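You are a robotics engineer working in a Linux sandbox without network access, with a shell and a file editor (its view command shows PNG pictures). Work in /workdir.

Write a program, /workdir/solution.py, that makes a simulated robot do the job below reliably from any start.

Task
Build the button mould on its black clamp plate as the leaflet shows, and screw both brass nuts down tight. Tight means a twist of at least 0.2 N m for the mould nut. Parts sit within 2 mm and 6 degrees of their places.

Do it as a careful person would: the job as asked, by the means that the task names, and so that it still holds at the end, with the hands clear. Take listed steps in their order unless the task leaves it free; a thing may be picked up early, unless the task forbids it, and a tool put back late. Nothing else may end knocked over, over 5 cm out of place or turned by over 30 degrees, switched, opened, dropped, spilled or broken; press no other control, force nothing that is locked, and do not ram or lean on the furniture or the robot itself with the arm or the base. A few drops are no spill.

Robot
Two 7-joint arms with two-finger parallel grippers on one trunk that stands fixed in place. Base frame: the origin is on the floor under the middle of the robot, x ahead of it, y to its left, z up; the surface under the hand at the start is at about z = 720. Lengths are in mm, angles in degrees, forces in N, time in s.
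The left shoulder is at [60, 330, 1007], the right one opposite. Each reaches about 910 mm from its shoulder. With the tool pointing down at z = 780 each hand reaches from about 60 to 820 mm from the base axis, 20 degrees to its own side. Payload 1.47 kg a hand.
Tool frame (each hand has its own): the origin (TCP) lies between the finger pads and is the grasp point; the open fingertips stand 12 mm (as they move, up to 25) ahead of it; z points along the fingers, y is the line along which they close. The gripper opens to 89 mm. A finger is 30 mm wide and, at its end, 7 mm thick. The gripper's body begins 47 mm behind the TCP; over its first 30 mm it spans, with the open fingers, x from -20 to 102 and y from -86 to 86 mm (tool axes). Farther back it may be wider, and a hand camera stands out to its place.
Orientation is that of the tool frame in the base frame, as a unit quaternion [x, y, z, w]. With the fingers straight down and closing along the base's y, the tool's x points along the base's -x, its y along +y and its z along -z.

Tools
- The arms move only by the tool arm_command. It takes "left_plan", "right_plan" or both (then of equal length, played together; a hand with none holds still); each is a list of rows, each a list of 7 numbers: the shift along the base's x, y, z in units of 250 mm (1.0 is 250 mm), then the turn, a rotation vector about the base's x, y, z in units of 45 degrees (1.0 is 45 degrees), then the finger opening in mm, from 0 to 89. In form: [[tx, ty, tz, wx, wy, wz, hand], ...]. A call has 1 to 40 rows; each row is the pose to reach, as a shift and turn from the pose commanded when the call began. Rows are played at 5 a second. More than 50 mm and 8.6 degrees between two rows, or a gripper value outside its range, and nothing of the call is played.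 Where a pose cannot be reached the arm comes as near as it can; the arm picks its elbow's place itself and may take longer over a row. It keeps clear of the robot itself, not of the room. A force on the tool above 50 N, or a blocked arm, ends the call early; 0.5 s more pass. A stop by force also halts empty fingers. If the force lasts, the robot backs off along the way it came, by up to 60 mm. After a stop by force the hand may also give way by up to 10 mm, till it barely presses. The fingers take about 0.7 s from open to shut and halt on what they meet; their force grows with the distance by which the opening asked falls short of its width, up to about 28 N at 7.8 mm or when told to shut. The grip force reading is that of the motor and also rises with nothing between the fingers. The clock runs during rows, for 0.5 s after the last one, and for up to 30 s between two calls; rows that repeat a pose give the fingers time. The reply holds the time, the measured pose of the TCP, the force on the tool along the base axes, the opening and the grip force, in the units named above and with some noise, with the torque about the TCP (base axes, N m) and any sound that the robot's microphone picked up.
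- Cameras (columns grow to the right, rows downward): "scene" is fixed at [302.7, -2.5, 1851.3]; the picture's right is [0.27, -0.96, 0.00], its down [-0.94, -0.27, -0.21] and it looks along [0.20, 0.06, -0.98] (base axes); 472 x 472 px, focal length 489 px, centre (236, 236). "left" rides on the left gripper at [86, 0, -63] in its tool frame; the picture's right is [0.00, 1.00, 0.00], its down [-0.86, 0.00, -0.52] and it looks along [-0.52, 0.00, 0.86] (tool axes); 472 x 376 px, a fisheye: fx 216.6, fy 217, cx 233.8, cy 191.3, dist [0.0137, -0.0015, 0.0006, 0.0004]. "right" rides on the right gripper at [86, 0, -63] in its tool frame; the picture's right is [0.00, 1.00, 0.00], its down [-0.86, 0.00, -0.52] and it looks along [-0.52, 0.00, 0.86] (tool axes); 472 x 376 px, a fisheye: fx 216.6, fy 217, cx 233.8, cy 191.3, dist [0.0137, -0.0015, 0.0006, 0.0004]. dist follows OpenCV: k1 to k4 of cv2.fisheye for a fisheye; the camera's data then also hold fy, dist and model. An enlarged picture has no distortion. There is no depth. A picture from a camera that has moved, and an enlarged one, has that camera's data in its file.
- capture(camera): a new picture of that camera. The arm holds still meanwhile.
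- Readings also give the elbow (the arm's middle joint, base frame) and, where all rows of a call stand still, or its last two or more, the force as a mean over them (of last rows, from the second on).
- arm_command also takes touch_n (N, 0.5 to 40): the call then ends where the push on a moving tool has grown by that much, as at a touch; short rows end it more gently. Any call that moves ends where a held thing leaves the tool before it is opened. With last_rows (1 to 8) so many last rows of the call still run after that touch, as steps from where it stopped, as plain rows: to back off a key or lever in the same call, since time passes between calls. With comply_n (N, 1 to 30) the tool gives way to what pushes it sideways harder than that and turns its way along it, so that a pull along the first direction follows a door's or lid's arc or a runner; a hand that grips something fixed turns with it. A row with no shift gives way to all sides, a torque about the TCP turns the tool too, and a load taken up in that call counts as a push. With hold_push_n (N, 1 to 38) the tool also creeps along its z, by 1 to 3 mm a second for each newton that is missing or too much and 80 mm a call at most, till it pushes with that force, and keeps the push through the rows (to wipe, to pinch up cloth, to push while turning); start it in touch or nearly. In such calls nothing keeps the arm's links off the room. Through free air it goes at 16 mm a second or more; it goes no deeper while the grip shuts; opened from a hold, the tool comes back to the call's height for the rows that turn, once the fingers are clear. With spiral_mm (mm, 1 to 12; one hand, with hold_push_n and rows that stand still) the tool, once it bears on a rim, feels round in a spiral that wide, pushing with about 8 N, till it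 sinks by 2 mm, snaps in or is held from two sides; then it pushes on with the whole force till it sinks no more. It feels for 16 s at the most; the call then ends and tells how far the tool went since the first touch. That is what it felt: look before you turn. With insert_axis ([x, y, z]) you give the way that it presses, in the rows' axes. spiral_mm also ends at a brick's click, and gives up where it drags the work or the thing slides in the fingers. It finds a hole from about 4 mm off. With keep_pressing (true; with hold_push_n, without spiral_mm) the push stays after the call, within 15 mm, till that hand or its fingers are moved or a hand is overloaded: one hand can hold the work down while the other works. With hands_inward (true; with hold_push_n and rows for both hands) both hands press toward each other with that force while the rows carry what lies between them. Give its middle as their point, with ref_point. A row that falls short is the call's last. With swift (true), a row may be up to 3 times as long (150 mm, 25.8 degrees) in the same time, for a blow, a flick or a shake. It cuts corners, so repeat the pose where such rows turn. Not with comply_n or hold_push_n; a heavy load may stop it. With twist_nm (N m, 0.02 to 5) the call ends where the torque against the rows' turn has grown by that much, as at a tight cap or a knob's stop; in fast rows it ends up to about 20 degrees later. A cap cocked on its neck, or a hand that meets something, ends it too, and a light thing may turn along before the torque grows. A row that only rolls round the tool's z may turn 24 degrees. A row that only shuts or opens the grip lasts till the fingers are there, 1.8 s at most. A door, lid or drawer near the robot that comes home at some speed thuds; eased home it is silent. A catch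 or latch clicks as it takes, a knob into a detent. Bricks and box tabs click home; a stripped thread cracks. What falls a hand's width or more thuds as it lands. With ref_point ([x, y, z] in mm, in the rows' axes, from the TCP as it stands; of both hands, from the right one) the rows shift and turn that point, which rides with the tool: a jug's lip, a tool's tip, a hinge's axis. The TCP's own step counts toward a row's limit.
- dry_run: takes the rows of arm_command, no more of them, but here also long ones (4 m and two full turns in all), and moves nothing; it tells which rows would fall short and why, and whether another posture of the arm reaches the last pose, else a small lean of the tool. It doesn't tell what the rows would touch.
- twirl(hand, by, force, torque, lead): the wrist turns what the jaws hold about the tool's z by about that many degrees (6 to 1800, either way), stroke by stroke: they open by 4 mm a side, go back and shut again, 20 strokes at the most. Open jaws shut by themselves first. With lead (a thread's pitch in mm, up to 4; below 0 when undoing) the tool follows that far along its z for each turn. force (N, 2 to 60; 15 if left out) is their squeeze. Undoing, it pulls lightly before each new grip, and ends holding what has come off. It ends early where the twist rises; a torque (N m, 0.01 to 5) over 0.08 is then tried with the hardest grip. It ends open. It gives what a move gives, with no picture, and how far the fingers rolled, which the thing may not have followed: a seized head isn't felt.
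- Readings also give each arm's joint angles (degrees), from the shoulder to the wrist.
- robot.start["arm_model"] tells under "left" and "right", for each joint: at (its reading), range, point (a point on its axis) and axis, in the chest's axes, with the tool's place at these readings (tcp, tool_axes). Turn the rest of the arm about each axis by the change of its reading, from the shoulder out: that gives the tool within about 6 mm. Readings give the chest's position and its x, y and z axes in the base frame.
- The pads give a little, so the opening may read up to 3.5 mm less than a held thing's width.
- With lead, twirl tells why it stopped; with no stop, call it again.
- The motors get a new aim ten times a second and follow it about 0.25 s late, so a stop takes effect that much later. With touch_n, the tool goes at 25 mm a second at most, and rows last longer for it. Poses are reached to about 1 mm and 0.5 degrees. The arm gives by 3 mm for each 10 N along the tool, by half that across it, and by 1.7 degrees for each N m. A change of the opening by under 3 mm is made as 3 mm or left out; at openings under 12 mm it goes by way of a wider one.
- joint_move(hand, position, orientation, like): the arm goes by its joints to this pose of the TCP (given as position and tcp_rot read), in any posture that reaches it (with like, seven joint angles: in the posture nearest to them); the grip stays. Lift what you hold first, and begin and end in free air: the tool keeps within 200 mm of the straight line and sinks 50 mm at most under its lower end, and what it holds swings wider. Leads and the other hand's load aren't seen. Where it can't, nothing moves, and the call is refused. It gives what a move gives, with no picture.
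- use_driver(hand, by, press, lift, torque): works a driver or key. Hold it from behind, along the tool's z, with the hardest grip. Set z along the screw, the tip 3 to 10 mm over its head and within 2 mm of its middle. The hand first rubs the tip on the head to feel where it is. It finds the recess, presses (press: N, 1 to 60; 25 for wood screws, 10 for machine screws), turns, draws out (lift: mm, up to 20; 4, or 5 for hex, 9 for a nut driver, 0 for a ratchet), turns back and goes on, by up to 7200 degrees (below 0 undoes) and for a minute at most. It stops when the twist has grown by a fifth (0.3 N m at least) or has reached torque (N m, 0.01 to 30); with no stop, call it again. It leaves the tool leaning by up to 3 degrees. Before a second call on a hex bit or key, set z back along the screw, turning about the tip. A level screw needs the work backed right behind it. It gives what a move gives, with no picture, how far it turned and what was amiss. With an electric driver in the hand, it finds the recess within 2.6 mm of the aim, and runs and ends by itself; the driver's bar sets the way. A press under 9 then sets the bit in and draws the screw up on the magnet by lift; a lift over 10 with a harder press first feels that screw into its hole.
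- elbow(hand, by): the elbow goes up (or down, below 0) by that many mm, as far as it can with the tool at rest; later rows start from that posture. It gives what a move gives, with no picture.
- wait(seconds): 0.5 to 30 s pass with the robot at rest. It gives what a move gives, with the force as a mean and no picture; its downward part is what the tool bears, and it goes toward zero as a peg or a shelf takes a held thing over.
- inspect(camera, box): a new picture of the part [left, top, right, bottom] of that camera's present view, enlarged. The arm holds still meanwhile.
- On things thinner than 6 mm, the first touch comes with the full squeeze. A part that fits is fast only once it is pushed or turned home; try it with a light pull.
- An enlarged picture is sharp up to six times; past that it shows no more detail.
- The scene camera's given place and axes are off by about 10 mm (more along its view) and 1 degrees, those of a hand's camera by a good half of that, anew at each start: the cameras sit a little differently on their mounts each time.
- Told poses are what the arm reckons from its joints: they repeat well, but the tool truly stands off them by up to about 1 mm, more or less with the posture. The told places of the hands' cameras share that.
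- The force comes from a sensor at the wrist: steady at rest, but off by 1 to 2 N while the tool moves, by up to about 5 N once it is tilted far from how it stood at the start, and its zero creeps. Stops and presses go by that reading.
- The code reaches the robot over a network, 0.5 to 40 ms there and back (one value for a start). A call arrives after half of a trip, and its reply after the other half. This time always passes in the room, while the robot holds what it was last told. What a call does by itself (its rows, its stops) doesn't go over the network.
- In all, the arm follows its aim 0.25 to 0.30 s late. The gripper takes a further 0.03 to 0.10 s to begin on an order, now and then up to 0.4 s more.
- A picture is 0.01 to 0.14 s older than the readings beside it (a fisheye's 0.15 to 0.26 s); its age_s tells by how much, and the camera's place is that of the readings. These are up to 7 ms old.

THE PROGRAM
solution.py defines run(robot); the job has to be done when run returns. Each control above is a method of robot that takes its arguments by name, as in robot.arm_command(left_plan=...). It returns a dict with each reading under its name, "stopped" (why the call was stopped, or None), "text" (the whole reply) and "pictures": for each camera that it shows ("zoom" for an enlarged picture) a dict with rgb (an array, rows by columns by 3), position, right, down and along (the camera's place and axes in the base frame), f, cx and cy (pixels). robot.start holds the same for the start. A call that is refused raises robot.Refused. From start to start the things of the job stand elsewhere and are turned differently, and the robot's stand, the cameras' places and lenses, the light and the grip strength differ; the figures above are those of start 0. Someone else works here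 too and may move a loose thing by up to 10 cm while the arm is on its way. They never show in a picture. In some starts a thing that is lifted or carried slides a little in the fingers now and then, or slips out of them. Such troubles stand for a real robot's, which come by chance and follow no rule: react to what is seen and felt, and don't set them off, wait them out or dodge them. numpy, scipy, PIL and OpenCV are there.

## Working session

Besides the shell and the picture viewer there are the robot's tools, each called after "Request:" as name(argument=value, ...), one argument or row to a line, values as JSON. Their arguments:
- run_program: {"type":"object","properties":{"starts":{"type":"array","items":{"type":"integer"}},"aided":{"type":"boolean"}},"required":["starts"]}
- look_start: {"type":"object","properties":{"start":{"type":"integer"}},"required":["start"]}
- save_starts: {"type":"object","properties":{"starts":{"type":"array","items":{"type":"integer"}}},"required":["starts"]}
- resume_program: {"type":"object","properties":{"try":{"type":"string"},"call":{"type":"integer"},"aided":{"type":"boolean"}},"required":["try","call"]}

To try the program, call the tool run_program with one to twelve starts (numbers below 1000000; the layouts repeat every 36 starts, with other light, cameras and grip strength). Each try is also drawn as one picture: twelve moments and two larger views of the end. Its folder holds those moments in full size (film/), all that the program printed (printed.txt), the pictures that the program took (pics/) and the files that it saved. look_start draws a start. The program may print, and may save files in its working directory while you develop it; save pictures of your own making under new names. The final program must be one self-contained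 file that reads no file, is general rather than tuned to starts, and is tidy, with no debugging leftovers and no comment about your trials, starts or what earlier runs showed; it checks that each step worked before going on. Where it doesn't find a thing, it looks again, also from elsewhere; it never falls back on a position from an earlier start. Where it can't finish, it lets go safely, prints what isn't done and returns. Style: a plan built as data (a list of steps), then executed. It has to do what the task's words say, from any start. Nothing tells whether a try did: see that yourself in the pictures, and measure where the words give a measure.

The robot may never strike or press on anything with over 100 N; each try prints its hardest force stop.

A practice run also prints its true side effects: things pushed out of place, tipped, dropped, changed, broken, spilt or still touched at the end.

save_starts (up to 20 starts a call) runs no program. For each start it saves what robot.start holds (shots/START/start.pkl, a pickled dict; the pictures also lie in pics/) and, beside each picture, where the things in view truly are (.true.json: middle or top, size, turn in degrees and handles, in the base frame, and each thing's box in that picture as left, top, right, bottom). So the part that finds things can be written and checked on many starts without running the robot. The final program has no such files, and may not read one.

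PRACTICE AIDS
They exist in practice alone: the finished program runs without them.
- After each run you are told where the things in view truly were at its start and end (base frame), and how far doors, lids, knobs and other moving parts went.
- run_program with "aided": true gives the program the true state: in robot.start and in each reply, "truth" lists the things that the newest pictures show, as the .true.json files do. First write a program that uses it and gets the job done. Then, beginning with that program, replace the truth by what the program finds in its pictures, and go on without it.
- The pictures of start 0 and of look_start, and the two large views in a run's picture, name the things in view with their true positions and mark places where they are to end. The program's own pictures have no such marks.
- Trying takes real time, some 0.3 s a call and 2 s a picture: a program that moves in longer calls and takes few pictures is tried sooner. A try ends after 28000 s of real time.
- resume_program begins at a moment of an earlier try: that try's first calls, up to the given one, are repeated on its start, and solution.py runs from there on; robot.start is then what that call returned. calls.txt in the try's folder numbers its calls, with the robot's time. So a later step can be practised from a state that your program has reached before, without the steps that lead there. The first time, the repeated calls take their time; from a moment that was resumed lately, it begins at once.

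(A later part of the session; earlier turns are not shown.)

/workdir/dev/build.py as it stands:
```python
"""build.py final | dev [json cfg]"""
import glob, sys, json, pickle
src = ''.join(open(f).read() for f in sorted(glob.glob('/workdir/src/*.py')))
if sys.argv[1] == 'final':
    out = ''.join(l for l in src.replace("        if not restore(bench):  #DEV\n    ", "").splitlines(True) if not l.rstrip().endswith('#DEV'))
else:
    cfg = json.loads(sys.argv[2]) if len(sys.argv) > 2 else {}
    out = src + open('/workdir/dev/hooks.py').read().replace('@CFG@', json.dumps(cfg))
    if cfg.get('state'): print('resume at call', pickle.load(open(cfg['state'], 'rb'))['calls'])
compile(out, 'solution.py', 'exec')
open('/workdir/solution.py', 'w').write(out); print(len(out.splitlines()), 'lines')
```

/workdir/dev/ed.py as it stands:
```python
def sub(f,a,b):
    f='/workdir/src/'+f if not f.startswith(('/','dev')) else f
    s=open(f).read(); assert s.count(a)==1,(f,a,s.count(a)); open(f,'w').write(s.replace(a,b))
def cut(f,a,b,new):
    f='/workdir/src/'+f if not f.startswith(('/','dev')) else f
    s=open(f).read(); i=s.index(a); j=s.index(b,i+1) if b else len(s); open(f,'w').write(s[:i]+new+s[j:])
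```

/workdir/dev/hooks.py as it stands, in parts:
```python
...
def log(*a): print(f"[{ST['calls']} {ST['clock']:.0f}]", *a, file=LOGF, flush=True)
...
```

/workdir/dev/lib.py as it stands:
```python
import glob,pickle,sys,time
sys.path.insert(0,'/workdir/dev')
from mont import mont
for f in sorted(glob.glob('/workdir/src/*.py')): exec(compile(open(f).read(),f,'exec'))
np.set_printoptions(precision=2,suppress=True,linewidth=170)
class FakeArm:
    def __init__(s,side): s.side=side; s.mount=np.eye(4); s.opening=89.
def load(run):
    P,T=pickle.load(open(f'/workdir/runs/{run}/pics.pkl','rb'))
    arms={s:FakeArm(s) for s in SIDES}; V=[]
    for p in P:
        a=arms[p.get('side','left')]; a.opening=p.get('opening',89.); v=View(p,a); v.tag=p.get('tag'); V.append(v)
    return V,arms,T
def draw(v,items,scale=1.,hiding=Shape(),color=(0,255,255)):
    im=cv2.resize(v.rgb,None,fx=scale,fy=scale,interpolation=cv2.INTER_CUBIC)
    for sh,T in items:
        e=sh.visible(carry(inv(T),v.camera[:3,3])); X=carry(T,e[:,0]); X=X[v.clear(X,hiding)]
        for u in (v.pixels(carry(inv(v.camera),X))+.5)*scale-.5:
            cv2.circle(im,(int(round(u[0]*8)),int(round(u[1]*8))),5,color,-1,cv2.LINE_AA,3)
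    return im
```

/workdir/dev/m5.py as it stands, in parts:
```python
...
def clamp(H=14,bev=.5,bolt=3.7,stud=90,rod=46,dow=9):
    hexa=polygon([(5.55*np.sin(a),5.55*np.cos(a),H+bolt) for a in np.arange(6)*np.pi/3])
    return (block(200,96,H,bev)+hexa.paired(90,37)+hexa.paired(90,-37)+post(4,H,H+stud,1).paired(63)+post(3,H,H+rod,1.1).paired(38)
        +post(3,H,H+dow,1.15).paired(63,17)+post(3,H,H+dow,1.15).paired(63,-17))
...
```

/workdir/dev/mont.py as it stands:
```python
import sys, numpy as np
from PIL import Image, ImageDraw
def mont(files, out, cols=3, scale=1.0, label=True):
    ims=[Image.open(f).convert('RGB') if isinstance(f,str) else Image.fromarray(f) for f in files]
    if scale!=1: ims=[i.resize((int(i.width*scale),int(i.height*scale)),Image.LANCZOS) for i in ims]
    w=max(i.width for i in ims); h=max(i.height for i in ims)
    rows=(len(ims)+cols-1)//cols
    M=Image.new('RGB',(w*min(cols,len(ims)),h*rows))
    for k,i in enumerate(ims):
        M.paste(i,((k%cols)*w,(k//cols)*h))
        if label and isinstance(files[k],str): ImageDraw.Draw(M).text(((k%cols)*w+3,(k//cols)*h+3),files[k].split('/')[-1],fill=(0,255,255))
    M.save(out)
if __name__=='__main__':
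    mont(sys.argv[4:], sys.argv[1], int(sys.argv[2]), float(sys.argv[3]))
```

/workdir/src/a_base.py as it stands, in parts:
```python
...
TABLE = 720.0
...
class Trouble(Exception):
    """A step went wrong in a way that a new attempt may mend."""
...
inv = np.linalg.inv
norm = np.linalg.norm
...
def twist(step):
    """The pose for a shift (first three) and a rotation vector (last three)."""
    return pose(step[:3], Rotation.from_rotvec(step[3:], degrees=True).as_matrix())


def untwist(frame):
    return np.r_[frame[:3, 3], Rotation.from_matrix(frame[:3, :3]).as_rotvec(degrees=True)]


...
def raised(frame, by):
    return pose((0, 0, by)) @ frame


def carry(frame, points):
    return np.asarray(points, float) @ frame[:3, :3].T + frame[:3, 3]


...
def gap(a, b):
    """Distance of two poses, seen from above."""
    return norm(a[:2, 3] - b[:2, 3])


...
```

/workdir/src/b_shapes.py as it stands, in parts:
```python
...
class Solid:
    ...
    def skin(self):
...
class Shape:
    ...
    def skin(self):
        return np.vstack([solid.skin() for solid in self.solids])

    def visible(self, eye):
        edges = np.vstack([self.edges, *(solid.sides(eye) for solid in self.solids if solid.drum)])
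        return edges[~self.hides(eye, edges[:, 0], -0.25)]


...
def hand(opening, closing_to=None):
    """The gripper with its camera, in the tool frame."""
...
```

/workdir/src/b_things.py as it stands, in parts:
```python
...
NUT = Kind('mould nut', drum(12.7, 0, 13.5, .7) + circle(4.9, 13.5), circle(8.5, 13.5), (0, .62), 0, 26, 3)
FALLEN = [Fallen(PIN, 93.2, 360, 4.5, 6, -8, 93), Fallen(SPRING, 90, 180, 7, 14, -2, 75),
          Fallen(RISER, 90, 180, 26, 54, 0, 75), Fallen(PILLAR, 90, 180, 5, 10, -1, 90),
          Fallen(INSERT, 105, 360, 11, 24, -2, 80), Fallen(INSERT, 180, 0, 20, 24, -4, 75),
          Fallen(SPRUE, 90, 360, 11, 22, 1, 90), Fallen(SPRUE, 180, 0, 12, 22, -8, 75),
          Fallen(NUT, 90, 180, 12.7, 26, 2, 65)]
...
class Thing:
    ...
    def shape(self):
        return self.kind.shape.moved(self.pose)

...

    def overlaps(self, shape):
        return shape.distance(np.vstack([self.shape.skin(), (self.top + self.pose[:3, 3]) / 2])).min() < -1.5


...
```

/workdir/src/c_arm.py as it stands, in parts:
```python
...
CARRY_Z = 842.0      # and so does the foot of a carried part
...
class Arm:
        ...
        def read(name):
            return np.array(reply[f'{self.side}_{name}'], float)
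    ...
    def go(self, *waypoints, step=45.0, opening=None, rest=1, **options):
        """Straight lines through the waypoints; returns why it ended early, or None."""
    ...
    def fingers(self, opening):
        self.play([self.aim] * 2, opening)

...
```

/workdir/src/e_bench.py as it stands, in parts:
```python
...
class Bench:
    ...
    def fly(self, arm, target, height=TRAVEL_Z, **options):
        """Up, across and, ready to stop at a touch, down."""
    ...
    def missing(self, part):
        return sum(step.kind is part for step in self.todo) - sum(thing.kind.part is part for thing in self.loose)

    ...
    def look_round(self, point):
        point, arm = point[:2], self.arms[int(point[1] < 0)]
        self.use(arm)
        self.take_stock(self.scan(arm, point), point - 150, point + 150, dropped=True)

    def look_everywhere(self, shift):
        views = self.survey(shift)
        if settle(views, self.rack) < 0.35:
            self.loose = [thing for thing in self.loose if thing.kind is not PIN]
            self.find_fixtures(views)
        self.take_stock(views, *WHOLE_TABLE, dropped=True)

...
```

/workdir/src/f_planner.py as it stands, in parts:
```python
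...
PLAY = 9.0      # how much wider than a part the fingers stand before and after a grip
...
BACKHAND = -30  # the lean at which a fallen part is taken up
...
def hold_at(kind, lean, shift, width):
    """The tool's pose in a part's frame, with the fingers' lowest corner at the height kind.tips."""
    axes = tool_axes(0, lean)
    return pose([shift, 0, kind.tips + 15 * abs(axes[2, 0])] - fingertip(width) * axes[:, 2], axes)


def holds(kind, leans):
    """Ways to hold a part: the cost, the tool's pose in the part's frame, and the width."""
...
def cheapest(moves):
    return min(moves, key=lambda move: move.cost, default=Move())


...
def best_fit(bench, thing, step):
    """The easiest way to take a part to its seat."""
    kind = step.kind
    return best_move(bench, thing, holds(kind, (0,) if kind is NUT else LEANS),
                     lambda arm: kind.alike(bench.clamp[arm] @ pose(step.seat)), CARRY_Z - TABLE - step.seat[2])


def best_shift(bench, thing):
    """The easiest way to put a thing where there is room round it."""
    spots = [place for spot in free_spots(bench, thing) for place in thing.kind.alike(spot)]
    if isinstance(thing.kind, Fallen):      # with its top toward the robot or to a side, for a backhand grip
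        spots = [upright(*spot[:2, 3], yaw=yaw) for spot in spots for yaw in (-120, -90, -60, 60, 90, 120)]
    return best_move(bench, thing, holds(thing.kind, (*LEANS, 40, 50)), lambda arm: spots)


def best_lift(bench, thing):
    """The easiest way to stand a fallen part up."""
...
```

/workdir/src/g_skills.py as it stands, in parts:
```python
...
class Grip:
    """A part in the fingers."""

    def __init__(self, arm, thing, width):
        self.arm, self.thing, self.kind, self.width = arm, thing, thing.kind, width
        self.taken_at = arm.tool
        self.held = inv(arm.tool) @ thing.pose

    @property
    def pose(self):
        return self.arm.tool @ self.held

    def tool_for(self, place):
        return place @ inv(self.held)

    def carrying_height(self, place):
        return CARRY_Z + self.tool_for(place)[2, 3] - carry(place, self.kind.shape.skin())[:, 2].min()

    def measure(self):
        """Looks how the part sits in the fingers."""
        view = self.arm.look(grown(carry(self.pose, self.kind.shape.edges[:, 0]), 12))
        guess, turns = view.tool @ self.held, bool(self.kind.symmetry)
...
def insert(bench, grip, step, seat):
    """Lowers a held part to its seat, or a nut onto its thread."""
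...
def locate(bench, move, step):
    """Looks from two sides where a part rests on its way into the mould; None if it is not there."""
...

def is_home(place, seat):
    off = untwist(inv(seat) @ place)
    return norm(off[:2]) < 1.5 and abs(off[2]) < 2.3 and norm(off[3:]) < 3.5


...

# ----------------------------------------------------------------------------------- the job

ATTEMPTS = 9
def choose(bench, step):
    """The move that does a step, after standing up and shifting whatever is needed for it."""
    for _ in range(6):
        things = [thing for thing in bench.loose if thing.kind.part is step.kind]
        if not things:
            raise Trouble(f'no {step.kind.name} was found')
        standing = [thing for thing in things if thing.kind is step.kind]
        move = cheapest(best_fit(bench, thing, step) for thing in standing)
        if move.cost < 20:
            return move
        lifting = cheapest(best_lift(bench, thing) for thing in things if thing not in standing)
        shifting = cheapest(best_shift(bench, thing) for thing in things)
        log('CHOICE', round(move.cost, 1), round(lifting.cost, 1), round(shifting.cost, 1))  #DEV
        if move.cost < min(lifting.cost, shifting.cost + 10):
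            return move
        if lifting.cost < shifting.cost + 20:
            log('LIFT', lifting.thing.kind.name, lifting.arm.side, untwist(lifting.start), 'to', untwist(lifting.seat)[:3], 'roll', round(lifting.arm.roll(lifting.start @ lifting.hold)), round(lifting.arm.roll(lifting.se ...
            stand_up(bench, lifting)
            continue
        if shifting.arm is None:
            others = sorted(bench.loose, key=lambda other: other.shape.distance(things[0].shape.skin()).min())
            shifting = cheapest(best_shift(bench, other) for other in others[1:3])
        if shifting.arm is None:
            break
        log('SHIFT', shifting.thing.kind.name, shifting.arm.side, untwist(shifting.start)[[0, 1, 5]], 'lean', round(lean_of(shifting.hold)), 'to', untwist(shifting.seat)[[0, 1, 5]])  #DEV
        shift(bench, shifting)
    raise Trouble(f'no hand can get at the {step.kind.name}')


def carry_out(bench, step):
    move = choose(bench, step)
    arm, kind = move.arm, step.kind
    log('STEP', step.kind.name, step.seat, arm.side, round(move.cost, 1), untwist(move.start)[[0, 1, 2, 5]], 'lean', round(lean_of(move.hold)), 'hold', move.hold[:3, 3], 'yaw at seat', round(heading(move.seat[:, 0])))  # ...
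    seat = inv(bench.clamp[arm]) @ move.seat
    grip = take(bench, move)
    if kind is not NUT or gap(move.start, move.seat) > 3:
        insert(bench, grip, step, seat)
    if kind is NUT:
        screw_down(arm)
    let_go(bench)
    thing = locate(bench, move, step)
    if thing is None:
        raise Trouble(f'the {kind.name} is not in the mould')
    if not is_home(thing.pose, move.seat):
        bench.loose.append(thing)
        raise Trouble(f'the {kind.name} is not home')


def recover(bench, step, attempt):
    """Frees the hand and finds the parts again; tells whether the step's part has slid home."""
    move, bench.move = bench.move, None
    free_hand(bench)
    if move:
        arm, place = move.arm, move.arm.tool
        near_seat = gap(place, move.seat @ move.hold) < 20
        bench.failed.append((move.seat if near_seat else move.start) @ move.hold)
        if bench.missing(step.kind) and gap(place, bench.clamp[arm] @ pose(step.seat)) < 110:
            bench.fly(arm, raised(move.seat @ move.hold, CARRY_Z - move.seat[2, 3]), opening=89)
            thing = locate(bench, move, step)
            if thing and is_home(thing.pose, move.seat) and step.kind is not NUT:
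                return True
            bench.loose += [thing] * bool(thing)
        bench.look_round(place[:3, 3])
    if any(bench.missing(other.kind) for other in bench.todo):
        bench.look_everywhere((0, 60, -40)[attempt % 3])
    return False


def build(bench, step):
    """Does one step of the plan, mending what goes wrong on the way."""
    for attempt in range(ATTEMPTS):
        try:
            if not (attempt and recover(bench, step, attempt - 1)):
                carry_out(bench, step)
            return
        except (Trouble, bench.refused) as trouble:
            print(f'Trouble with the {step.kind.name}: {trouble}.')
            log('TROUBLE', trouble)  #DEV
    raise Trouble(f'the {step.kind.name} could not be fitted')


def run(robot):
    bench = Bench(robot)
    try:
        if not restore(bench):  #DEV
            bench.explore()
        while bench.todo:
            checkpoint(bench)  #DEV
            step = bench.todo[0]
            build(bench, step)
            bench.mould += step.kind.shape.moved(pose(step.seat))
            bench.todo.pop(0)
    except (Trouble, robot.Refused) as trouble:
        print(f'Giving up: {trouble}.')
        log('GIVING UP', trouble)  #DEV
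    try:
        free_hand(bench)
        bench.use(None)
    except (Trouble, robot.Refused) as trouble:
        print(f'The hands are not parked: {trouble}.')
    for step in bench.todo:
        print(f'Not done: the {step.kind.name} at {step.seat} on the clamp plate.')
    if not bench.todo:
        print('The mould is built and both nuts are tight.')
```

```bash
cd /workdir; cat > /tmp/e4.py <<'E'
import sys; sys.path.insert(0,'/workdir/dev')
from ed import *
cut('g_skills.py', "def is_home(", "# ----------------------------------------------------------------------------------- the job", '''def is_home(place, seat, slack):
    off = untwist(inv(seat) @ place) / slack
    return norm(off[:2]) < 1.5 and abs(off[2]) < 2.3 and norm(off[3:]) < 3.5


def free_hand(bench):
    """Puts a part that is still held back where it was, or else straight down, and lets it go."""
    grip, bench.grip = bench.grip, None
    if grip is None:
        return
    arm = grip.arm
    if grip.holds():
        try:
            bench.fly(arm, raised(grip.taken_at, 12), grip.carrying_height(grip.thing.pose))
        except Trouble as trouble:
            print(f'Setting the {grip.kind.name} down on the spot: {trouble}.')
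        arm.go(raised(arm.aim, min(grip.taken_at[2, 3], TABLE + 40) - 5 - arm.aim[2, 3]), step=2, touch_n=4)
    grip.thing.pose = grip.pose
    arm.fingers(grip.width + PLAY)


''')
sub('g_skills.py', "    def tool_for(self, place):", "    def holds(self):\n        return self.arm.asked == 0 and self.arm.opening > self.width / 2\n\n    def tool_for(self, place):")
cut('g_skills.py', "        things = [thing for thing in bench.loose if thing.kind.part", "        log('CHOICE'", '''        things = [thing for thing in bench.loose if thing.kind.part is step.kind]
        things = [thing for thing in things if thing.astray] or things
        if not things:
            raise Trouble(f'no {step.kind.name} was found')
        move = cheapest(best_fit(bench, thing, step) for thing in things if thing.kind is step.kind)
        if move.cost < 20:
            return move
        lifting = cheapest(best_lift(bench, thing) for thing in things if thing.kind is not step.kind)
        shifting = cheapest(best_shift(bench, thing) for thing in things)
''')
sub('b_things.py', "    def overlaps(self, shape):", '''    @property
    def astray(self):
        """Whether it has fallen over or lies on something else."""
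        return self.kind is not self.kind.part or self.pose[2, 3] > TABLE + 6

    def overlaps(self, shape):''')
sub('g_skills.py', "def carry_out(bench, step):", "def carry_out(bench, step, slack):")
sub('g_skills.py', "    if not is_home(thing.pose, move.seat):", "    if not is_home(thing.pose, move.seat, slack):")
cut('g_skills.py', "def recover(", "def run(", '''def recover(bench, step, attempt):
    """Frees the hand and finds the parts again; tells whether the step's part has slid home."""
    move, bench.move = bench.move, None
    if move:
        bench.failed.append((move.seat if bench.grip and bench.grip.holds() else move.start) @ move.hold)
        free_hand(bench)
        seat = bench.clamp[move.arm] @ pose(step.seat)
        if bench.missing(step.kind) and gap(move.seat, seat) < 1 and gap(move.thing.pose, seat) < 110:
            bench.fly(move.arm, raised(move.seat @ move.hold, CARRY_Z - seat[2, 3]), opening=89)
            thing = locate(bench, move, step)
            if thing and step.kind is not NUT and is_home(thing.pose, move.seat, 1):
                return True
            if thing:
                bench.loose.append(thing)
        bench.look_round(move.thing.pose[:3, 3])
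    if not move or any(bench.missing(other.kind) for other in bench.todo):
        bench.look_everywhere((-40, 0, 60)[attempt % 3])
    return False


def build(bench, step):
    """Does one step of the plan, mending what goes wrong on the way."""
    bench.move = None
    for attempt in range(ATTEMPTS):
        try:
            if not (attempt and recover(bench, step, attempt)):
                carry_out(bench, step, slack=1 + attempt / 8)
            return
        except (Trouble, bench.refused) as trouble:
            print(f'Trouble with the {step.kind.name}: {trouble}.')
            log('TROUBLE', trouble)  #DEV
    raise Trouble(f'the {step.kind.name} could not be fitted')


''')
E
python /tmp/e4.py
cat > /tmp/t.py <<'E'
exec(open('/workdir/dev/lib.py').read())
for k in FALLEN:
    hold=hold_at(k,BACKHAND,k.ahead,k.width); tilt=twist([0,0,0,0,-k.lift,0])
    f=hand(k.width+PLAY,k.width).solids[6].skin()
    print(k.name,'h',round(k.height,1),'size',round(k.size,1),'axis z',carry(k.rest,[(0,0,0),(0,0,k.part.height)])[:,[0,2]].ravel(),'part low',round(carry(tilt,k.shape.skin())[:,2].min(),1),'finger low',round(carry(tilt@hold,f)[:,2].min(),1),'pick low',round(carry(hold,f)[:,2].min(),1), 'n edges', (np.abs(k.shape.visible(np.array([0,0,5000.]))[:,0,2]-k.level)<4).sum())
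E
python /tmp/t.py; python dev/build.py dev '{"state":"/workdir/runs/014_start2/state_10.pkl"}'
```

```text
fallen ejector pin h 12.0 size 30.3 axis z [-29.7    6.16  29.7    2.84] part low -30.0 finger low -21.8 pick low 1.0 n edges 111
fallen return spring h 13.7 size 10.6 axis z [-8.    6.86  8.    6.86] part low -7.7 finger low -10.3 pick low 1.0 n edges 70
fallen riser block h 26.0 size 32.4 axis z [-18.  13.  18.  13.] part low -17.4 finger low -8.4 pick low 1.0 n edges 132
fallen guide pillar h 10.0 size 18.7 axis z [-18.   5.  18.   5.] part low -18.0 finger low -14.0 pick low 1.0 n edges 77
fallen core insert h 25.3 size 15.6 axis z [-9.66 13.78  9.66  8.61] part low -12.2 finger low -12.0 pick low 1.0 n edges 52
fallen core insert h 20.0 size 12.0 axis z [-0. 20.  0.  0.] part low -8.6 finger low -12.3 pick low 1.0 n edges 96
fallen sprue bush h 22.0 size 19.8 axis z [-17.  11.  17.  11.] part low -17.0 finger low -12.0 pick low 1.0 n edges 118
fallen sprue bush h 34.0 size 11.0 axis z [-0. 34.  0.  0.] part low -10.6 finger low -16.1 pick low 1.0 n edges 64
fallen mould nut h 25.2 size 14.4 axis z [-6.75 12.62  6.75 12.62] part low -6.1 finger low -3.2 pick low 1.0 n edges 50
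resume at call 345
1476 lines
```

Request:
resume_program(
  try="014_start2",
  call=345,
  aided=true,
)

```text
start 2: the program ran to its end; ended at 1670 s after 418 calls; force stops 0; side effects: none; picture: runs/016_start2/film.png
truly, at the start (base frame, mm): ejector plate middle [341.0, 48.0, 725.0], turned 178.0 degrees; retainer plate middle [524.0, 405.0, 725.0], turned 15.0 degrees; core plate middle [629.0, 237.0, 729.0], turned -91.0 degrees; cavity plate middle [609.0, -319.0, 731.0], turned -11.0 degrees; riser block middle [768.0, 174.0, 738.0], turned 164.0 degrees; ejector pin middle [735.0, 82.0, 754.0], turned -90.0 degrees; return spring middle [685.0, -186.0, 728.0], turned 30.0 degrees; core insert middle [427.0, -146.0, 730.0], turned -15.0 degrees; guide pillar middle [511.0, 261.0, 738.0], turned -36.0 degrees; riser block middle [708.0, 321.0, 738.0], turned -88.0 degrees; ejector pin middle [735.0, 34.0, 754.0], turned -90.0 degrees; return spring middle [559.0, 343.0, 728.0], turned -100.0 degrees; core insert middle [756.0, -193.0, 730.0], turned -155.0 degrees; guide pillar middle [571.0, 186.0, 738.0], turned -45.0 degrees; sprue bush middle [530.0, -113.0, 737.0], turned -11.0 degrees; locating ring middle [608.0, -193.0, 725.0], turned -73.0 degrees
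truly, at the end (base frame, mm): ejector plate middle [610.0, 0.0, 739.0], turned 90.0 degrees; retainer plate middle [610.0, 0.0, 749.0], turned -90.0 degrees; core plate middle [610.0, 1.0, 779.0], turned -90.0 degrees; cavity plate middle [610.0, 1.0, 799.0], turned 90.0 degrees; riser block middle [610.0, 63.0, 752.0], turned 90.0 degrees; return spring middle [610.0, 39.0, 762.0], turned 105.0 degrees; core insert middle [610.0, 18.0, 790.0], turned 10.0 degrees; guide pillar middle [626.0, -48.0, 792.0], turned 24.0 degrees; riser block middle [610.0, -63.0, 752.0], turned -90.0 degrees; return spring middle [611.0, -38.0, 762.0], turned 169.0 degrees; core insert middle [610.0, -16.0, 790.0], turned -91.0 degrees; sprue bush middle [610.0, 1.0, 805.0], turned -1.0 degrees; locating ring middle [611.0, 1.0, 815.0], turned -58.0 degrees; mould nut middle [610.0, 63.0, 816.0], turned 3.0 degrees; mould nut middle [610.0, -63.0, 816.0], turned -76.0 degrees
Trouble with the core insert: the right hand did not get there (stopped in row 3 (right hand): the held thing left the tool; the commanded pose is now the measured one).
Trouble with the mould nut: the nut does not get tight.
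Trouble with the mould nut: the nut does not get tight.
The mould is built and both nuts are tight.
```

```bash
cd /workdir; cut -c1-260 runs/016_start2/log.txt | grep -v "in hand\|overhead\|  mould \|hover" | head -150
```

```text
[345 0] checkpoint 10 real 398 cpu 1
[345 0] STEP core insert (-17, 0, 60) right 4.2 [ 756.21 -193.75  720.     45.  ] lean 10 hold [-4.33  0.   37.69] yaw at seat 75
[352 587]   shut 17.2 [-0.09  0.21 -0.03 -0.07  0.03  0.15] [-0.3 -0.2  0. ] [ 0.03 -0.01  0.  ]
[355 590]     !stopped arm_command stopped in row 3 (right hand): the held thing left the tool; the commanded pose is now the measured one
[355 590] TROUBLE the right hand did not get there (stopped in row 3 (right hand): the held thing left the tool; the commanded pose is now the measured one)
[361 593]   rated [('core insert', 0.83, 0.94, 769, -215, 720, 0), ('fallen core insert', 0.93, 0.77, 769, -215, 720, 0), ('fallen core insert', 0.22, 0.29, 768, -212, 720, 21)]
[361 593] stock 8 of 8 gone [] new [('core insert', 769, -215, 0)]
[361 593] STEP core insert (-17, 0, 60) right 4.2 [ 769.43 -215.48  720.     15.  ] lean 10 hold [-4.33  0.   37.69] yaw at seat 75
[368 608]   shut 16.8 [ 0.43  0.33 -0.14 -0.03  0.07 -0.24] [ 0.1 -0.3 -0.1] [0.04 0.01 0.  ]
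[377 624]     down [0.19 0.33 0.12] [-2.5 -1.7  4.9] [-0.02  0.1   0.01]
[382 629]   check 0.0 [ 0.89  0.06 -0.16  0.09 -0.15 -0.  ] 1.0
[382 629] checkpoint 11 real 447 cpu 4
[382 629] STEP guide pillar (49, 16, 54) right 7.3 [570.97 185.94 720.    45.  ] lean 20 hold [-8.49  0.   50.45] yaw at seat 30
[389 644]   shut 10.0 [-0.23 -0.14 -0.67 -0.17 -0.27 -0.15] [ 0.  -0.1  0. ] [ 0.01 -0.02 -0.01]
[398 658]     down [-0.12  0.2   0.11] [-1.1 -0.9  4.4] [-0.02  0.05  0.  ]
[403 664]   check 0 [-0.05  0.18  0.1  -0.16 -0.14 -0.  ] 0.94
[403 664] checkpoint 12 real 478 cpu 7
[403 664] STEP guide pillar (-49, -16, 54) left 7.0 [510.31 261.4  720.   -15.  ] lean 10 hold [-4.31  0.   49.04] yaw at seat 45
[411 680]   shut 10.0 [ 0.01 -0.5  -0.57 -0.08  0.08  0.23] [-0.4  0.2  0.4] [-0.02 -0.04  0.02]
[420 695]     down [ 0.08 -0.13 -0.28] [-1.5  1.   4.7] [0.03 0.   0.  ]
[425 701]   check 0 [ 0.73  0.23 -0.02 -0.02  0.35 -0.  ] 0.88
[425 701] checkpoint 13 real 506 cpu 8
[425 701] STEP cavity plate (0, 0, 68) right 1.4 [ 609.82 -320.    720.    -11.21] lean 0 hold [ 0.    0.   27.94] yaw at seat 90
[433 719]   shut 54.0 [ 0.42  0.06 -0.06  0.13  0.1   0.2 ] [-0.7 -0.2  0.3] [-0.06 -0.03 -0.01]
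[442 734]     down [ 0.45 -0.49 16.63] [ 0.9  0.4 -2.3] [-0.14  0.03 -0.09]
[443 736]     push [ 0.45 -0.49 16.63] [-2.5 -3.7  5.5] [-0.14  0.11 -0.05]
[444 737]     down [ 0.45 -0.59 16.53] [ 1.1  0.3 -2.5] [-0.09 -0.02 -0.1 ]
[445 743]     feel_round [-0.25 -1.19 -0.17] [ 0.8 -0.2 -1.8] [ 0.05  0.09 -0.02]
[450 748]   check 0 [ 0.    0.09 -1.08 -0.06  0.5   0.41] 0.96
[450 748] checkpoint 14 real 572 cpu 9
[450 748] STEP sprue bush (0, 0, 68) right 2.1 [ 530.7  -112.32  720.     15.  ] lean 0 hold [ 0.    0.   49.42] yaw at seat 30
[457 762]   shut 22.0 [-0.03 -0.07 -0.38 -0.13  0.1  -0.17] [-0.2 -0.1 -0.2] [ 0.01 -0.01  0.01]
[466 775]     down [0.43 0.49 0.35] [-2.4 -1.9  4.8] [0.07 0.05 0.  ]
[471 781]   check 0 [ 0.76  0.65  0.02 -0.2  -0.53 -0.  ] 0.98
[471 781] checkpoint 15 real 608 cpu 10
[471 781] STEP locating ring (0, 0, 90) right 2.7 [ 608.93 -193.78  720.     15.  ] lean 0 hold [ 0.    0.   25.38] yaw at seat 30
[478 794]   shut 48.0 [-0.07 -0.11 -0.22  0.1   0.13  0.18] [-0.1 -0.1 -0.1] [ 0.   -0.02  0.01]
[487 807]     down [0.29 0.01 0.66] [-0.1 -0.2  0.4] [ 0.02 -0.04  0.  ]
[492 812]   check 0 [ 1.27  0.16  0.99 -0.05 -0.57  0.  ] 0.87
[492 812] checkpoint 16 real 640 cpu 10
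[492 812] STEP mould nut (63, 0, 90) left 1.9 [ 378.94 -154.33  720.    -60.  ] lean 0 hold [ 0.    0.   27.82] yaw at seat -30
[500 831]   shut 26.0 [ 0.2   0.04 -0.08  0.06  0.1  -0.25] [-0.5  0.5  0.5] [-0.04 -0.06  0.02]
[509 843]     down [-0.08 -0.1   7.28] [-0.6  0.3  0.8] [-0.03 -0.08  0.01]
[510 905]   twirl 1080.0 7 None [609.7  63.8 843.3] [0.  0.7 0.5] [-0.1   0.    0.01] 38.8
[511 965]   twirl 900.0 6 None [610.3  63.2 841.2] [-0.2  0.6  0.6] [-0.09 -0.03  0.02] 38.8
[512 989]     !stopped twirl the twist at the wrist rose to the torque asked for
[512 989]   twirl 132.0 3 the twist at the wrist rose to the torque asked for [610.1  63.2 840.2] [-0.3  0.7  0.5] [-0.11 -0.05  0.01] 38.4
[514 994]     !stopped arm_command stopped in row 10 (left hand): the torque grew by the amount asked; the commanded pose is now the measured one
[514 994]   twist 0.02 [-0.19  0.02  0.01] [0.2 1.1 0.3] [-0.3  -0.11  0.1   0.08 -0.11 17.78] stopped in row 10 (left hand): the torque grew by the amount asked; the commanded pose is now the measured one
[518 1001]     !stopped arm_command stopped in row 10 (left hand): the torque grew by the amount asked; the commanded pose is now the measured one
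[518 1001]   twist 0.01 [-0.08 -0.06 -0.02] [-0.4  0.8  0.5] [-0.46 -0.11 -0.08 -0.02 -0.23 18.09] stopped in row 10 (left hand): the torque grew by the amount asked; the commanded pose is now the measured one
[522 1008]     !stopped arm_command stopped in row 10 (left hand): the torque grew by the amount asked; the commanded pose is now the measured one
[522 1008]   twist 0.04 [-0.07 -0.02 -0.03] [-0.2  0.7  0.2] [-0.71 -0.05 -0.21 -0.05 -0.18 18.21] stopped in row 10 (left hand): the torque grew by the amount asked; the commanded pose is now the measured one
[526 1016]     !stopped arm_command stopped in row 10 (left hand): the torque grew by the amount asked; the commanded pose is now the measured one
[526 1016]   twist 0.02 [-0.07  0.   -0.02] [0.  0.6 0.4] [-0.59 -0.34 -0.11  0.07 -0.22 18.33] stopped in row 10 (left hand): the torque grew by the amount asked; the commanded pose is now the measured one
[529 1029]     !stopped twirl the twist at the wrist rose to the torque asked for
[529 1029]   twirl 0.0 2 the twist at the wrist rose to the torque asked for [611.4  64.2 840.5] [-0.2  0.5  0.5] [-0.07 -0.04  0.  ] 39.2
[531 1034]     !stopped arm_command stopped in row 11 (left hand): the torque grew by the amount asked; the commanded pose is now the measured one
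[531 1034]   twist 0.01 [-0.14 -0.01 -0.03] [-0.1  1.1  0.6] [ 0.1  -0.44 -0.    0.13  0.27 19.34] stopped in row 11 (left hand): the torque grew by the amount asked; the commanded pose is now the measured one
[535 1041]     !stopped arm_command stopped in row 11 (left hand): the torque grew by the amount asked; the commanded pose is now the measured one
[535 1041]   twist -0.01 [-0.1  -0.03 -0.01] [-0.2  0.9  0.3] [ 0.17 -0.25  0.05  0.08  0.2  20.21] stopped in row 11 (left hand): the torque grew by the amount asked; the commanded pose is now the measured one
[539 1048]     !stopped arm_command stopped in row 12 (left hand): the torque grew by the amount asked; the commanded pose is now the measured one
[539 1048]   twist 0.01 [-0.08 -0.01  0.02] [-0.1  0.8  0.6] [-0.07 -0.41 -0.06  0.12  0.19 21.16] stopped in row 12 (left hand): the torque grew by the amount asked; the commanded pose is now the measured one
[543 1056]     !stopped arm_command stopped in row 11 (left hand): the torque grew by the amount asked; the commanded pose is now the measured one
[543 1056]   twist 0.06 [-0.04 -0.05 -0.01] [-0.2  0.6  0.3] [-0.16 -0.3  -0.15 -0.02 -0.03 20.66] stopped in row 11 (left hand): the torque grew by the amount asked; the commanded pose is now the measured one
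[546 1070]     !stopped twirl the twist at the wrist rose to the torque asked for
[546 1070]   twirl 0.0 2 the twist at the wrist rose to the torque asked for [611.8  64.6 840.8] [-0.2  0.6  0.5] [-0.08 -0.02  0.01] 38.8
[548 1074]     !stopped arm_command stopped in row 12 (left hand): the torque grew by the amount asked; the commanded pose is now the measured one
[548 1074]   twist 0.05 [-0.12  0.02 -0.02] [0.4 0.1 0.4] [ 0.31 -0.53 -0.3   0.16 -0.14 21.13] stopped in row 12 (left hand): the torque grew by the amount asked; the commanded pose is now the measured one
[552 1082]     !stopped arm_command stopped in row 12 (left hand): the torque grew by the amount asked; the commanded pose is now the measured one
[552 1082]   twist 0.01 [-0.08 -0.02  0.  ] [0.  0.6 0.4] [ 0.11 -0.56  0.23  0.05 -0.24 21.82] stopped in row 12 (left hand): the torque grew by the amount asked; the commanded pose is now the measured one
[556 1089]     !stopped arm_command stopped in row 12 (left hand): the torque grew by the amount asked; the commanded pose is now the measured one
[556 1089]   twist 0.02 [-0.02 -0.03  0.02] [-0.2  0.8  0.3] [-0.02 -0.41  0.42 -0.03 -0.23 22.02] stopped in row 12 (left hand): the torque grew by the amount asked; the commanded pose is now the measured one
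[560 1097]     !stopped arm_command stopped in row 12 (left hand): the torque grew by the amount asked; the commanded pose is now the measured one
[560 1097]   twist 0.07 [-0.09  0.   -0.02] [0.  1.  0.4] [-0.2  -0.52  0.32 -0.2  -0.24 21.91] stopped in row 12 (left hand): the torque grew by the amount asked; the commanded pose is now the measured one
[563 1111]     !stopped twirl the twist at the wrist rose to the torque asked for
[563 1111]   twirl 0.0 2 the twist at the wrist rose to the torque asked for [611.8  64.7 840. ] [-0.1  0.5  0.4] [-0.06 -0.01  0.02] 38.8
[565 1118]   twist 0.03 [-0.1  -0.06  0.1 ] [ 1.5 -2.   0.6] [ 0.69 -1.12 -0.2   0.16  0.01 40.01] None
[569 1128]   twist -0.02 [-0.2  -0.01  0.11] [-0.6 -1.7  0.3] [ 1.04 -1.11  0.22  0.05  0.17 39.96] None
[573 1137]     !stopped arm_command stopped in row 13 (left hand): the torque grew by the amount asked; the commanded pose is now the measured one
[573 1137]   twist 0.04 [-0.08 -0.01 -0.02] [ 0.4 -0.4  0.4] [ 0.69 -0.42 -0.13  0.27 -0.34 23.53] stopped in row 13 (left hand): the torque grew by the amount asked; the commanded pose is now the measured one
[577 1144]     !stopped arm_command stopped in row 13 (left hand): the torque grew by the amount asked; the commanded pose is now the measured one
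[577 1144]   twist 0.05 [-0.12 -0.01  0.  ] [-0.1  1.   0.5] [ 0.54 -0.26  0.25  0.23 -0.25 24.25] stopped in row 13 (left hand): the torque grew by the amount asked; the commanded pose is now the measured one
[579 1147] TROUBLE the nut does not get tight
[585 1155]   check 0 [-0.09 -0.03 -0.4   0.07  0.08  0.  ] 0.99
[590 1157] stock 2 of 2 gone [] new []
[590 1157] STEP mould nut (63, 0, 90) left 1.9 [610.19  63.03 809.6  -29.92] lean 0 hold [ 0.    0.   27.82] yaw at seat -30
[597 1167]   shut 26.0 [ 0.71 -0.06  0.02  0.01 -0.06 -0.13] [-0.3  0.5  0.6] [ 0.01 -0.05 -0.09]
[599 1179]     !stopped twirl the twist at the wrist rose to the torque asked for
[599 1179]   twirl 1.0 2 the twist at the wrist rose to the torque asked for [610.5  62.8 837.4] [0.2 0.5 0.7] [-0.08  0.03  0.02] 39.6
[601 1182]     !stopped arm_command stopped in row 3 (left hand): the torque grew by the amount asked; the commanded pose is now the measured one
[601 1182]   twist 0.01 [-0.05 -0.04 -0.01] [-0.3  0.4  0.5] [ 0.   -0.    0.    0.04  0.11  4.53] stopped in row 3 (left hand): the torque grew by the amount asked; the commanded pose is now the measured one
[605 1187]     !stopped arm_command stopped in row 4 (left hand): the torque grew by the amount asked; the commanded pose is now the measured one
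[605 1187]   twist 0.11 [-0.07  0.02 -0.01] [-0.4  0.5  0.8] [ 0.06  0.08 -0.    0.03  0.08  4.43] stopped in row 4 (left hand): the torque grew by the amount asked; the commanded pose is now the measured one
[609 1192]     !stopped arm_command stopped in row 4 (left hand): the torque grew by the amount asked; the commanded pose is now the measured one
[609 1192]   twist 0.04 [-0.06  0.03  0.05] [0.4 0.3 0.6] [ 0.14  0.01 -0.    0.06  0.17  4.79] stopped in row 4 (left hand): the torque grew by the amount asked; the commanded pose is now the measured one
[613 1197]     !stopped arm_command stopped in row 4 (left hand): the torque grew by the amount asked; the commanded pose is now the measured one
[613 1197]   twist 0.01 [-0.09  0.02 -0.03] [0.1 0.5 0.8] [ 0.12  0.03 -0.    0.02  0.05  4.62] stopped in row 4 (left hand): the torque grew by the amount asked; the commanded pose is now the measured one
[616 1210]     !stopped twirl the twist at the wrist rose to the torque asked for
[616 1210]   twirl 0.0 2 the twist at the wrist rose to the torque asked for [610.7  62.7 837.5] [-0.1  0.5  0.5] [-0.08 -0.01  0.01] 38.4
[618 1213]     !stopped arm_command stopped in row 3 (left hand): the torque grew by the amount asked; the commanded pose is now the measured one
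[618 1213]   twist 0.04 [-0.06  0.05  0.01] [-0.1  0.5  0.8] [-0.15  0.13  0.2   0.    0.    4.79] stopped in row 3 (left hand): the torque grew by the amount asked; the commanded pose is now the measured one
[622 1218]     !stopped arm_command stopped in row 4 (left hand): the torque grew by the amount asked; the commanded pose is now the measured one
[622 1218]   twist -0.03 [-0.08 -0.01 -0.01] [-0.1  0.5  0.6] [-0.22  0.09  0.3  -0.08  0.03  4.32] stopped in row 4 (left hand): the torque grew by the amount asked; the commanded pose is now the measured one
[626 1223]     !stopped arm_command stopped in row 3 (left hand): the torque grew by the amount asked; the commanded pose is now the measured one
[626 1223]   twist 0.07 [-0.1   0.01 -0.02] [0.1 0.7 0.9] [-0.04  0.06  0.15  0.05 -0.01  4.34] stopped in row 3 (left hand): the torque grew by the amount asked; the commanded pose is now the measured one
[630 1228]     !stopped arm_command stopped in row 4 (left hand): the torque grew by the amount asked; the commanded pose is now the measured one
[630 1228]   twist 0.09 [-0.1   0.02 -0.01] [0.  0.7 0.8] [-0.01  0.03  0.26 -0.01  0.13  4.48] stopped in row 4 (left hand): the torque grew by the amount asked; the commanded pose is now the measured one
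[633 1242]     !stopped twirl the twist at the wrist rose to the torque asked for
[633 1242]   twirl 0.0 2 the twist at the wrist rose to the torque asked for [610.6  62.7 837.1] [0.  0.6 0.4] [-0.09  0.    0.01] 38.4
[635 1244]     !stopped arm_command stopped in row 3 (left hand): the torque grew by the amount asked; the commanded pose is now the measured one
[635 1244]   twist 0.06 [-0.06 -0.02 -0.03] [0.  0.3 0.4] [ 0.07  0.07 -0.   -0.11  0.04  2.83] stopped in row 3 (left hand): the torque grew by the amount asked; the commanded pose is now the measured one
[639 1254]   twist -0.07 [-0.1   0.08  0.23] [-1.7 -0.5  0.8] [-0.12  0.47 -0.08 -0.25  0.01 39.48] None
[646 1262]   check 0 [-0.08 -0.03  0.06 -0.36  0.01  0.  ] 0.99
[646 1262] checkpoint 17 real 1287 cpu 13
[646 1262] STEP mould nut (-63, 0, 90) right 1.9 [498.55  57.58 720.    45.  ] lean 0 hold [ 0.    0.   27.82] yaw at seat 30
[654 1279]   shut 26.0 [ 0.01 -0.25  0.22 -0.21 -0.09  0.08] [-0.2 -0.4 -0.6] [ 0.06 -0.02  0.01]
[663 1291]     down [0.25 0.09 7.57] [-0.2 -0.6  0.1] [ 0.03 -0.07 -0.01]
[664 1354]   twirl 1080.0 7 None [610.4 -63.3 841.9] [-0.1 -0.3 -0.3] [ 0.04 -0.01  0.  ] 38.4
[665 1414]   twirl 900.0 6 None [610.6 -62.8 840.4] [ 0.  -0.6 -0.2] [0.06 0.01 0.01] 38.4
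[666 1446]     !stopped twirl the twist at the wrist rose to the torque asked for
[666 1446]   twirl 183.0 4 the twist at the wrist rose to the torque asked for [610.1 -63.4 840.2] [-0.1 -0.6 -0.4] [ 0.07 -0.02  0.01] 38.4
[668 1453]     !stopped arm_command stopped in row 12 (right hand): the torque grew by the amount asked; the commanded pose is now the measured one
[668 1453]   twist 0.01 [ 0.08  0.03 -0.01] [ 0.1 -0.7 -0.2] [-0.23 -0.21  0.1  -0.06  0.1  21.37] stopped in row 12 (right hand): the torque grew by the amount asked; the commanded pose is now the measured one
[672 1462]   twist -0.07 [0.   0.07 0.06] [-2.3 -0.1  0.5] [-0.28 -0.53  0.23  0.07 -0.03 39.87] None
[676 1472]   twist -0.07 [0.06 0.03 0.09] [ 0.2 -0.4 -0.2] [-0.19 -0.28  0.44  0.36  0.22 39.59] None
[680 1480]     !stopped arm_command stopped in row 13 (right hand): the torque grew by the amount asked; the commanded pose is now the measured one
[680 1480]   twist 0.03 [ 0.04 -0.01 -0.01] [-0.1 -0.5 -0.1] [-0.59 -0.6   0.63 -0.06  0.05 23.17] stopped in row 13 (right hand): the torque grew by the amount asked; the commanded pose is now the measured one
[683 1493]     !stopped twirl the twist at the wrist rose to the torque asked for
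[683 1493]   twirl 0.0 2 the twist at the wrist rose to the torque asked for [609.  -63.5 839.6] [ 0.1 -0.7 -0.1] [0.1  0.02 0.  ] 38.8
[685 1498]     !stopped arm_command stopped in row 13 (right hand): the torque grew by the amount asked; the commanded pose is now the measured one
[685 1498]   twist 0.12 [ 0.1   0.03 -0.01] [0.1 0.2 0.2] [ 0.02 -0.54  0.2   0.06  0.09 23.21] stopped in row 13 (right hand): the torque grew by the amount asked; the commanded pose is now the measured one
[689 1508]   twist -0.06 [ 0.2  -0.01  0.09] [-0.1  1.3 -0.2] [-0.07 -0.82  0.23 -0.06  0.   39.81] None
[693 1518]   twist -0.05 [ 0.12 -0.01  0.13] [-0.1  0.3 -0.2] [-0.09 -0.6   0.25 -0.06  0.03 39.74] None
[697 1527]     !stopped arm_command stopped in row 13 (right hand): the torque grew by the amount asked; the commanded pose is now the measured one
[697 1527]   twist 0.02 [ 0.07  0.03 -0.03] [ 0.2 -0.6  0. ] [-0.44 -0.54  0.56 -0.14  0.09 24.46] stopped in row 13 (right hand): the torque grew by the amount asked; the commanded pose is now the measured one
[700 1541]     !stopped twirl the twist at the wrist rose to the torque asked for
[700 1541]   twirl 0.0 2 the twist at the wrist rose to the torque asked for [608.2 -63.9 839.4] [-0.3 -0.6 -0.1] [ 0.08 -0.04  0.01] 38.8
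[702 1547]   twist -0.04 [0.2  0.01 0.12] [ 0.5  3.3 -0.2] [ 0.55 -1.18  0.4   0.17  0.3  39.66] None
[706 1557]   twist -0.03 [0.03 0.04 0.14] [-0.6  2.6 -0.1] [ 0.25 -1.48  0.55  0.28 -0.13 39.52] None
[710 1566]     !stopped arm_command stopped in row 15 (right hand): the torque grew by the amount asked; the commanded pose is now the measured one
[710 1566]   twist 0.07 [ 0.12  0.03 -0.02] [-0.1  1.1  0.1] [ 0.49 -0.39 -0.19  0.28 -0.05 26.8 ] stopped in row 15 (right hand): the torque grew by the amount asked; the commanded pose is now the measured one
[714 1574]     !stopped arm_command stopped in row 15 (right hand): the torque grew by the amount asked; the commanded pose is now the measured one
[714 1574]   twist 0.05 [ 0.07  0.01 -0.04] [-0.2 -0.5  0.1] [-0.06 -1.08 -0.17  0.08 -0.02 27.14] stopped in row 15 (right hand): the torque grew by the amount asked; the commanded pose is now the measured one
[717 1589]     !stopped twirl the twist at the wrist rose to the torque asked for
[717 1589]   twirl 0.0 2 the twist at the wrist rose to the torque asked for [608.2 -64.1 839.5] [ 0.  -0.4  0. ] [ 0.04  0.01 -0.01] 38.8
[719 1596]   twist 0.04 [0.09 0.02 0.2 ] [0.5 3.4 0.2] [ 0.4  -1.7  -0.1   0.35  0.22 39.93] None
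[723 1606]   twist 0.05 [0.19 0.01 0.19] [-0.5  2.3  0.1] [ 0.48 -1.07  0.1   0.49  0.13 39.54] None
[727 1615]   twist -0.01 [ 0.08 -0.03  0.21] [-0.3  2.8  0.2] [ 0.75 -1.08  0.05  0.46  0.24 39.32] None
[731 1621]     !stopped arm_command stopped in row 3 (right hand): the torque grew by the amount asked; the commanded pose is now the measured one
```

View /workdir/runs/016_start2/film.png

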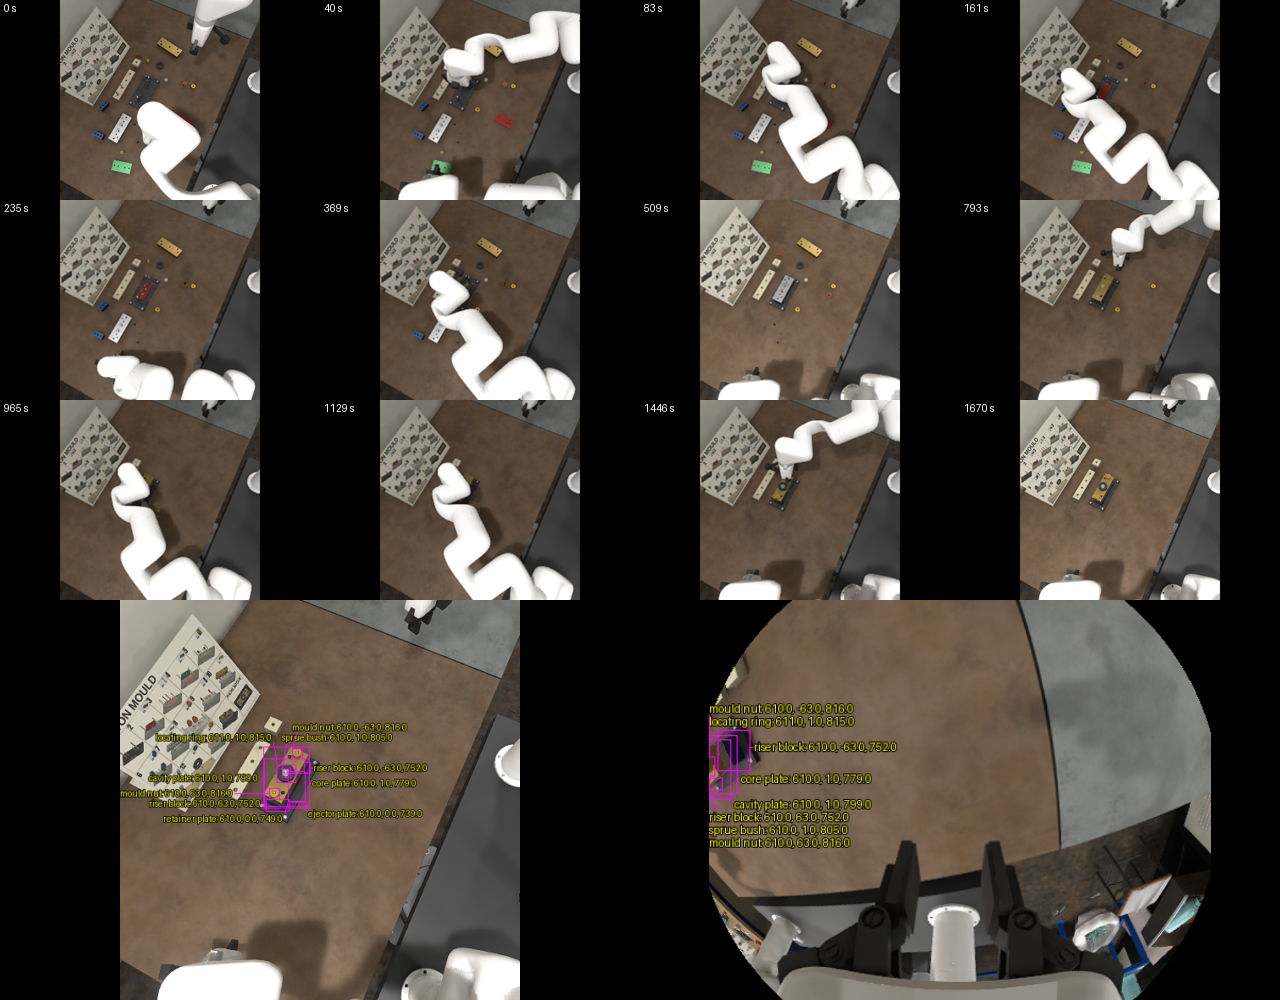

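```bash
cd /workdir; ls runs/016_start2/ov | sed -n 1,200p | grep "049[0-9]\|050[0-9]\|058[0-9]\|059[0-9]\|064[0-9]"; python dev/mont.py /tmp/m.png 3 0.6 $(ls runs/016_start2/ov/* | grep "/049[5-9]\|/050[0-1]\|/058[0-9]\|/059[0-9]" | head -6); tail -22 runs/016_start2/log.txt | cut -c1-200
```

```text
0490_check.jpg
0495_over.jpg
0498_hover.jpg
0501_hand.jpg
0504_mould.jpg
0507_hand.jpg
0583_check.jpg
0592_over.jpg
0595_hover.jpg
0598_hand.jpg
0644_check.jpg
0649_over.jpg
[714 1574]     !stopped arm_command stopped in row 15 (right hand): the torque grew by the amount asked; the commanded pose is now the measured one
[714 1574]   twist 0.05 [ 0.07  0.01 -0.04] [-0.2 -0.5  0.1] [-0.06 -1.08 -0.17  0.08 -0.02 27.14] stopped in row 15 (right hand): the torque grew by the amount asked; the commanded pose is now the me
[717 1589]     !stopped twirl the twist at the wrist rose to the torque asked for
[717 1589]   twirl 0.0 2 the twist at the wrist rose to the torque asked for [608.2 -64.1 839.5] [ 0.  -0.4  0. ] [ 0.04  0.01 -0.01] 38.8
[719 1596]   twist 0.04 [0.09 0.02 0.2 ] [0.5 3.4 0.2] [ 0.4  -1.7  -0.1   0.35  0.22 39.93] None
[723 1606]   twist 0.05 [0.19 0.01 0.19] [-0.5  2.3  0.1] [ 0.48 -1.07  0.1   0.49  0.13 39.54] None
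[727 1615]   twist -0.01 [ 0.08 -0.03  0.21] [-0.3  2.8  0.2] [ 0.75 -1.08  0.05  0.46  0.24 39.32] None
[731 1621]     !stopped arm_command stopped in row 3 (right hand): the torque grew by the amount asked; the commanded pose is now the measured one
[731 1621]   twist 0.09 [ 0.02 -0.02  0.01] [ 0.2 -0.8  0.1] [-0.13 -0.04  0.04 -0.11 -0.03  0.96] stopped in row 3 (right hand): the torque grew by the amount asked; the commanded pose is now the mea
[733 1623] TROUBLE the nut does not get tight
[739 1628]   check 0 [ 0.12  0.23 -0.18  0.05 -0.32 -0.  ] 0.99
[744 1630] stock 1 of 1 gone [] new []
[744 1630] STEP mould nut (-63, 0, 90) right 1.9 [610.31 -62.71 809.82  30.09] lean 0 hold [ 0.    0.   27.82] yaw at seat 30
[746 1633]   overhead [ 0.3 -0.  -0. ] 1.0
[749 1637]   hover [-0.32 -0.16 -0.  ] 0.96
[751 1640]   shut 25.2 [ 0.31 -0.02 -0.36  0.03 -0.18 -0.04] [-0.3 -0.2  0.3] [0.16 0.04 0.02]
[752 1640]   in hand [-0.15  0.05  0.  ] 0.94 free [-0.03  0.03  0.14 -0.01  0.2  -0.  ] 0.94 25.2
[753 1652]     !stopped twirl the twist at the wrist rose to the torque asked for
[753 1652]   twirl 1.0 2 the twist at the wrist rose to the torque asked for [610.6 -62.8 838. ] [ 0.3 -0.6  0.1] [ 0.07  0.06 -0.01] 38.4
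[755 1659]   twist -0.1 [ 0.18 -0.01  0.16] [ 0.1 -0.6  0.4] [-0.19  0.12  0.2  -0.19  0.12 39.67] None
[762 1667]   check 0 [ 0.21  0.38  0.05 -0.15 -0.28  0.  ] 0.97
[763 1670] end real 1830 cpu 15
```

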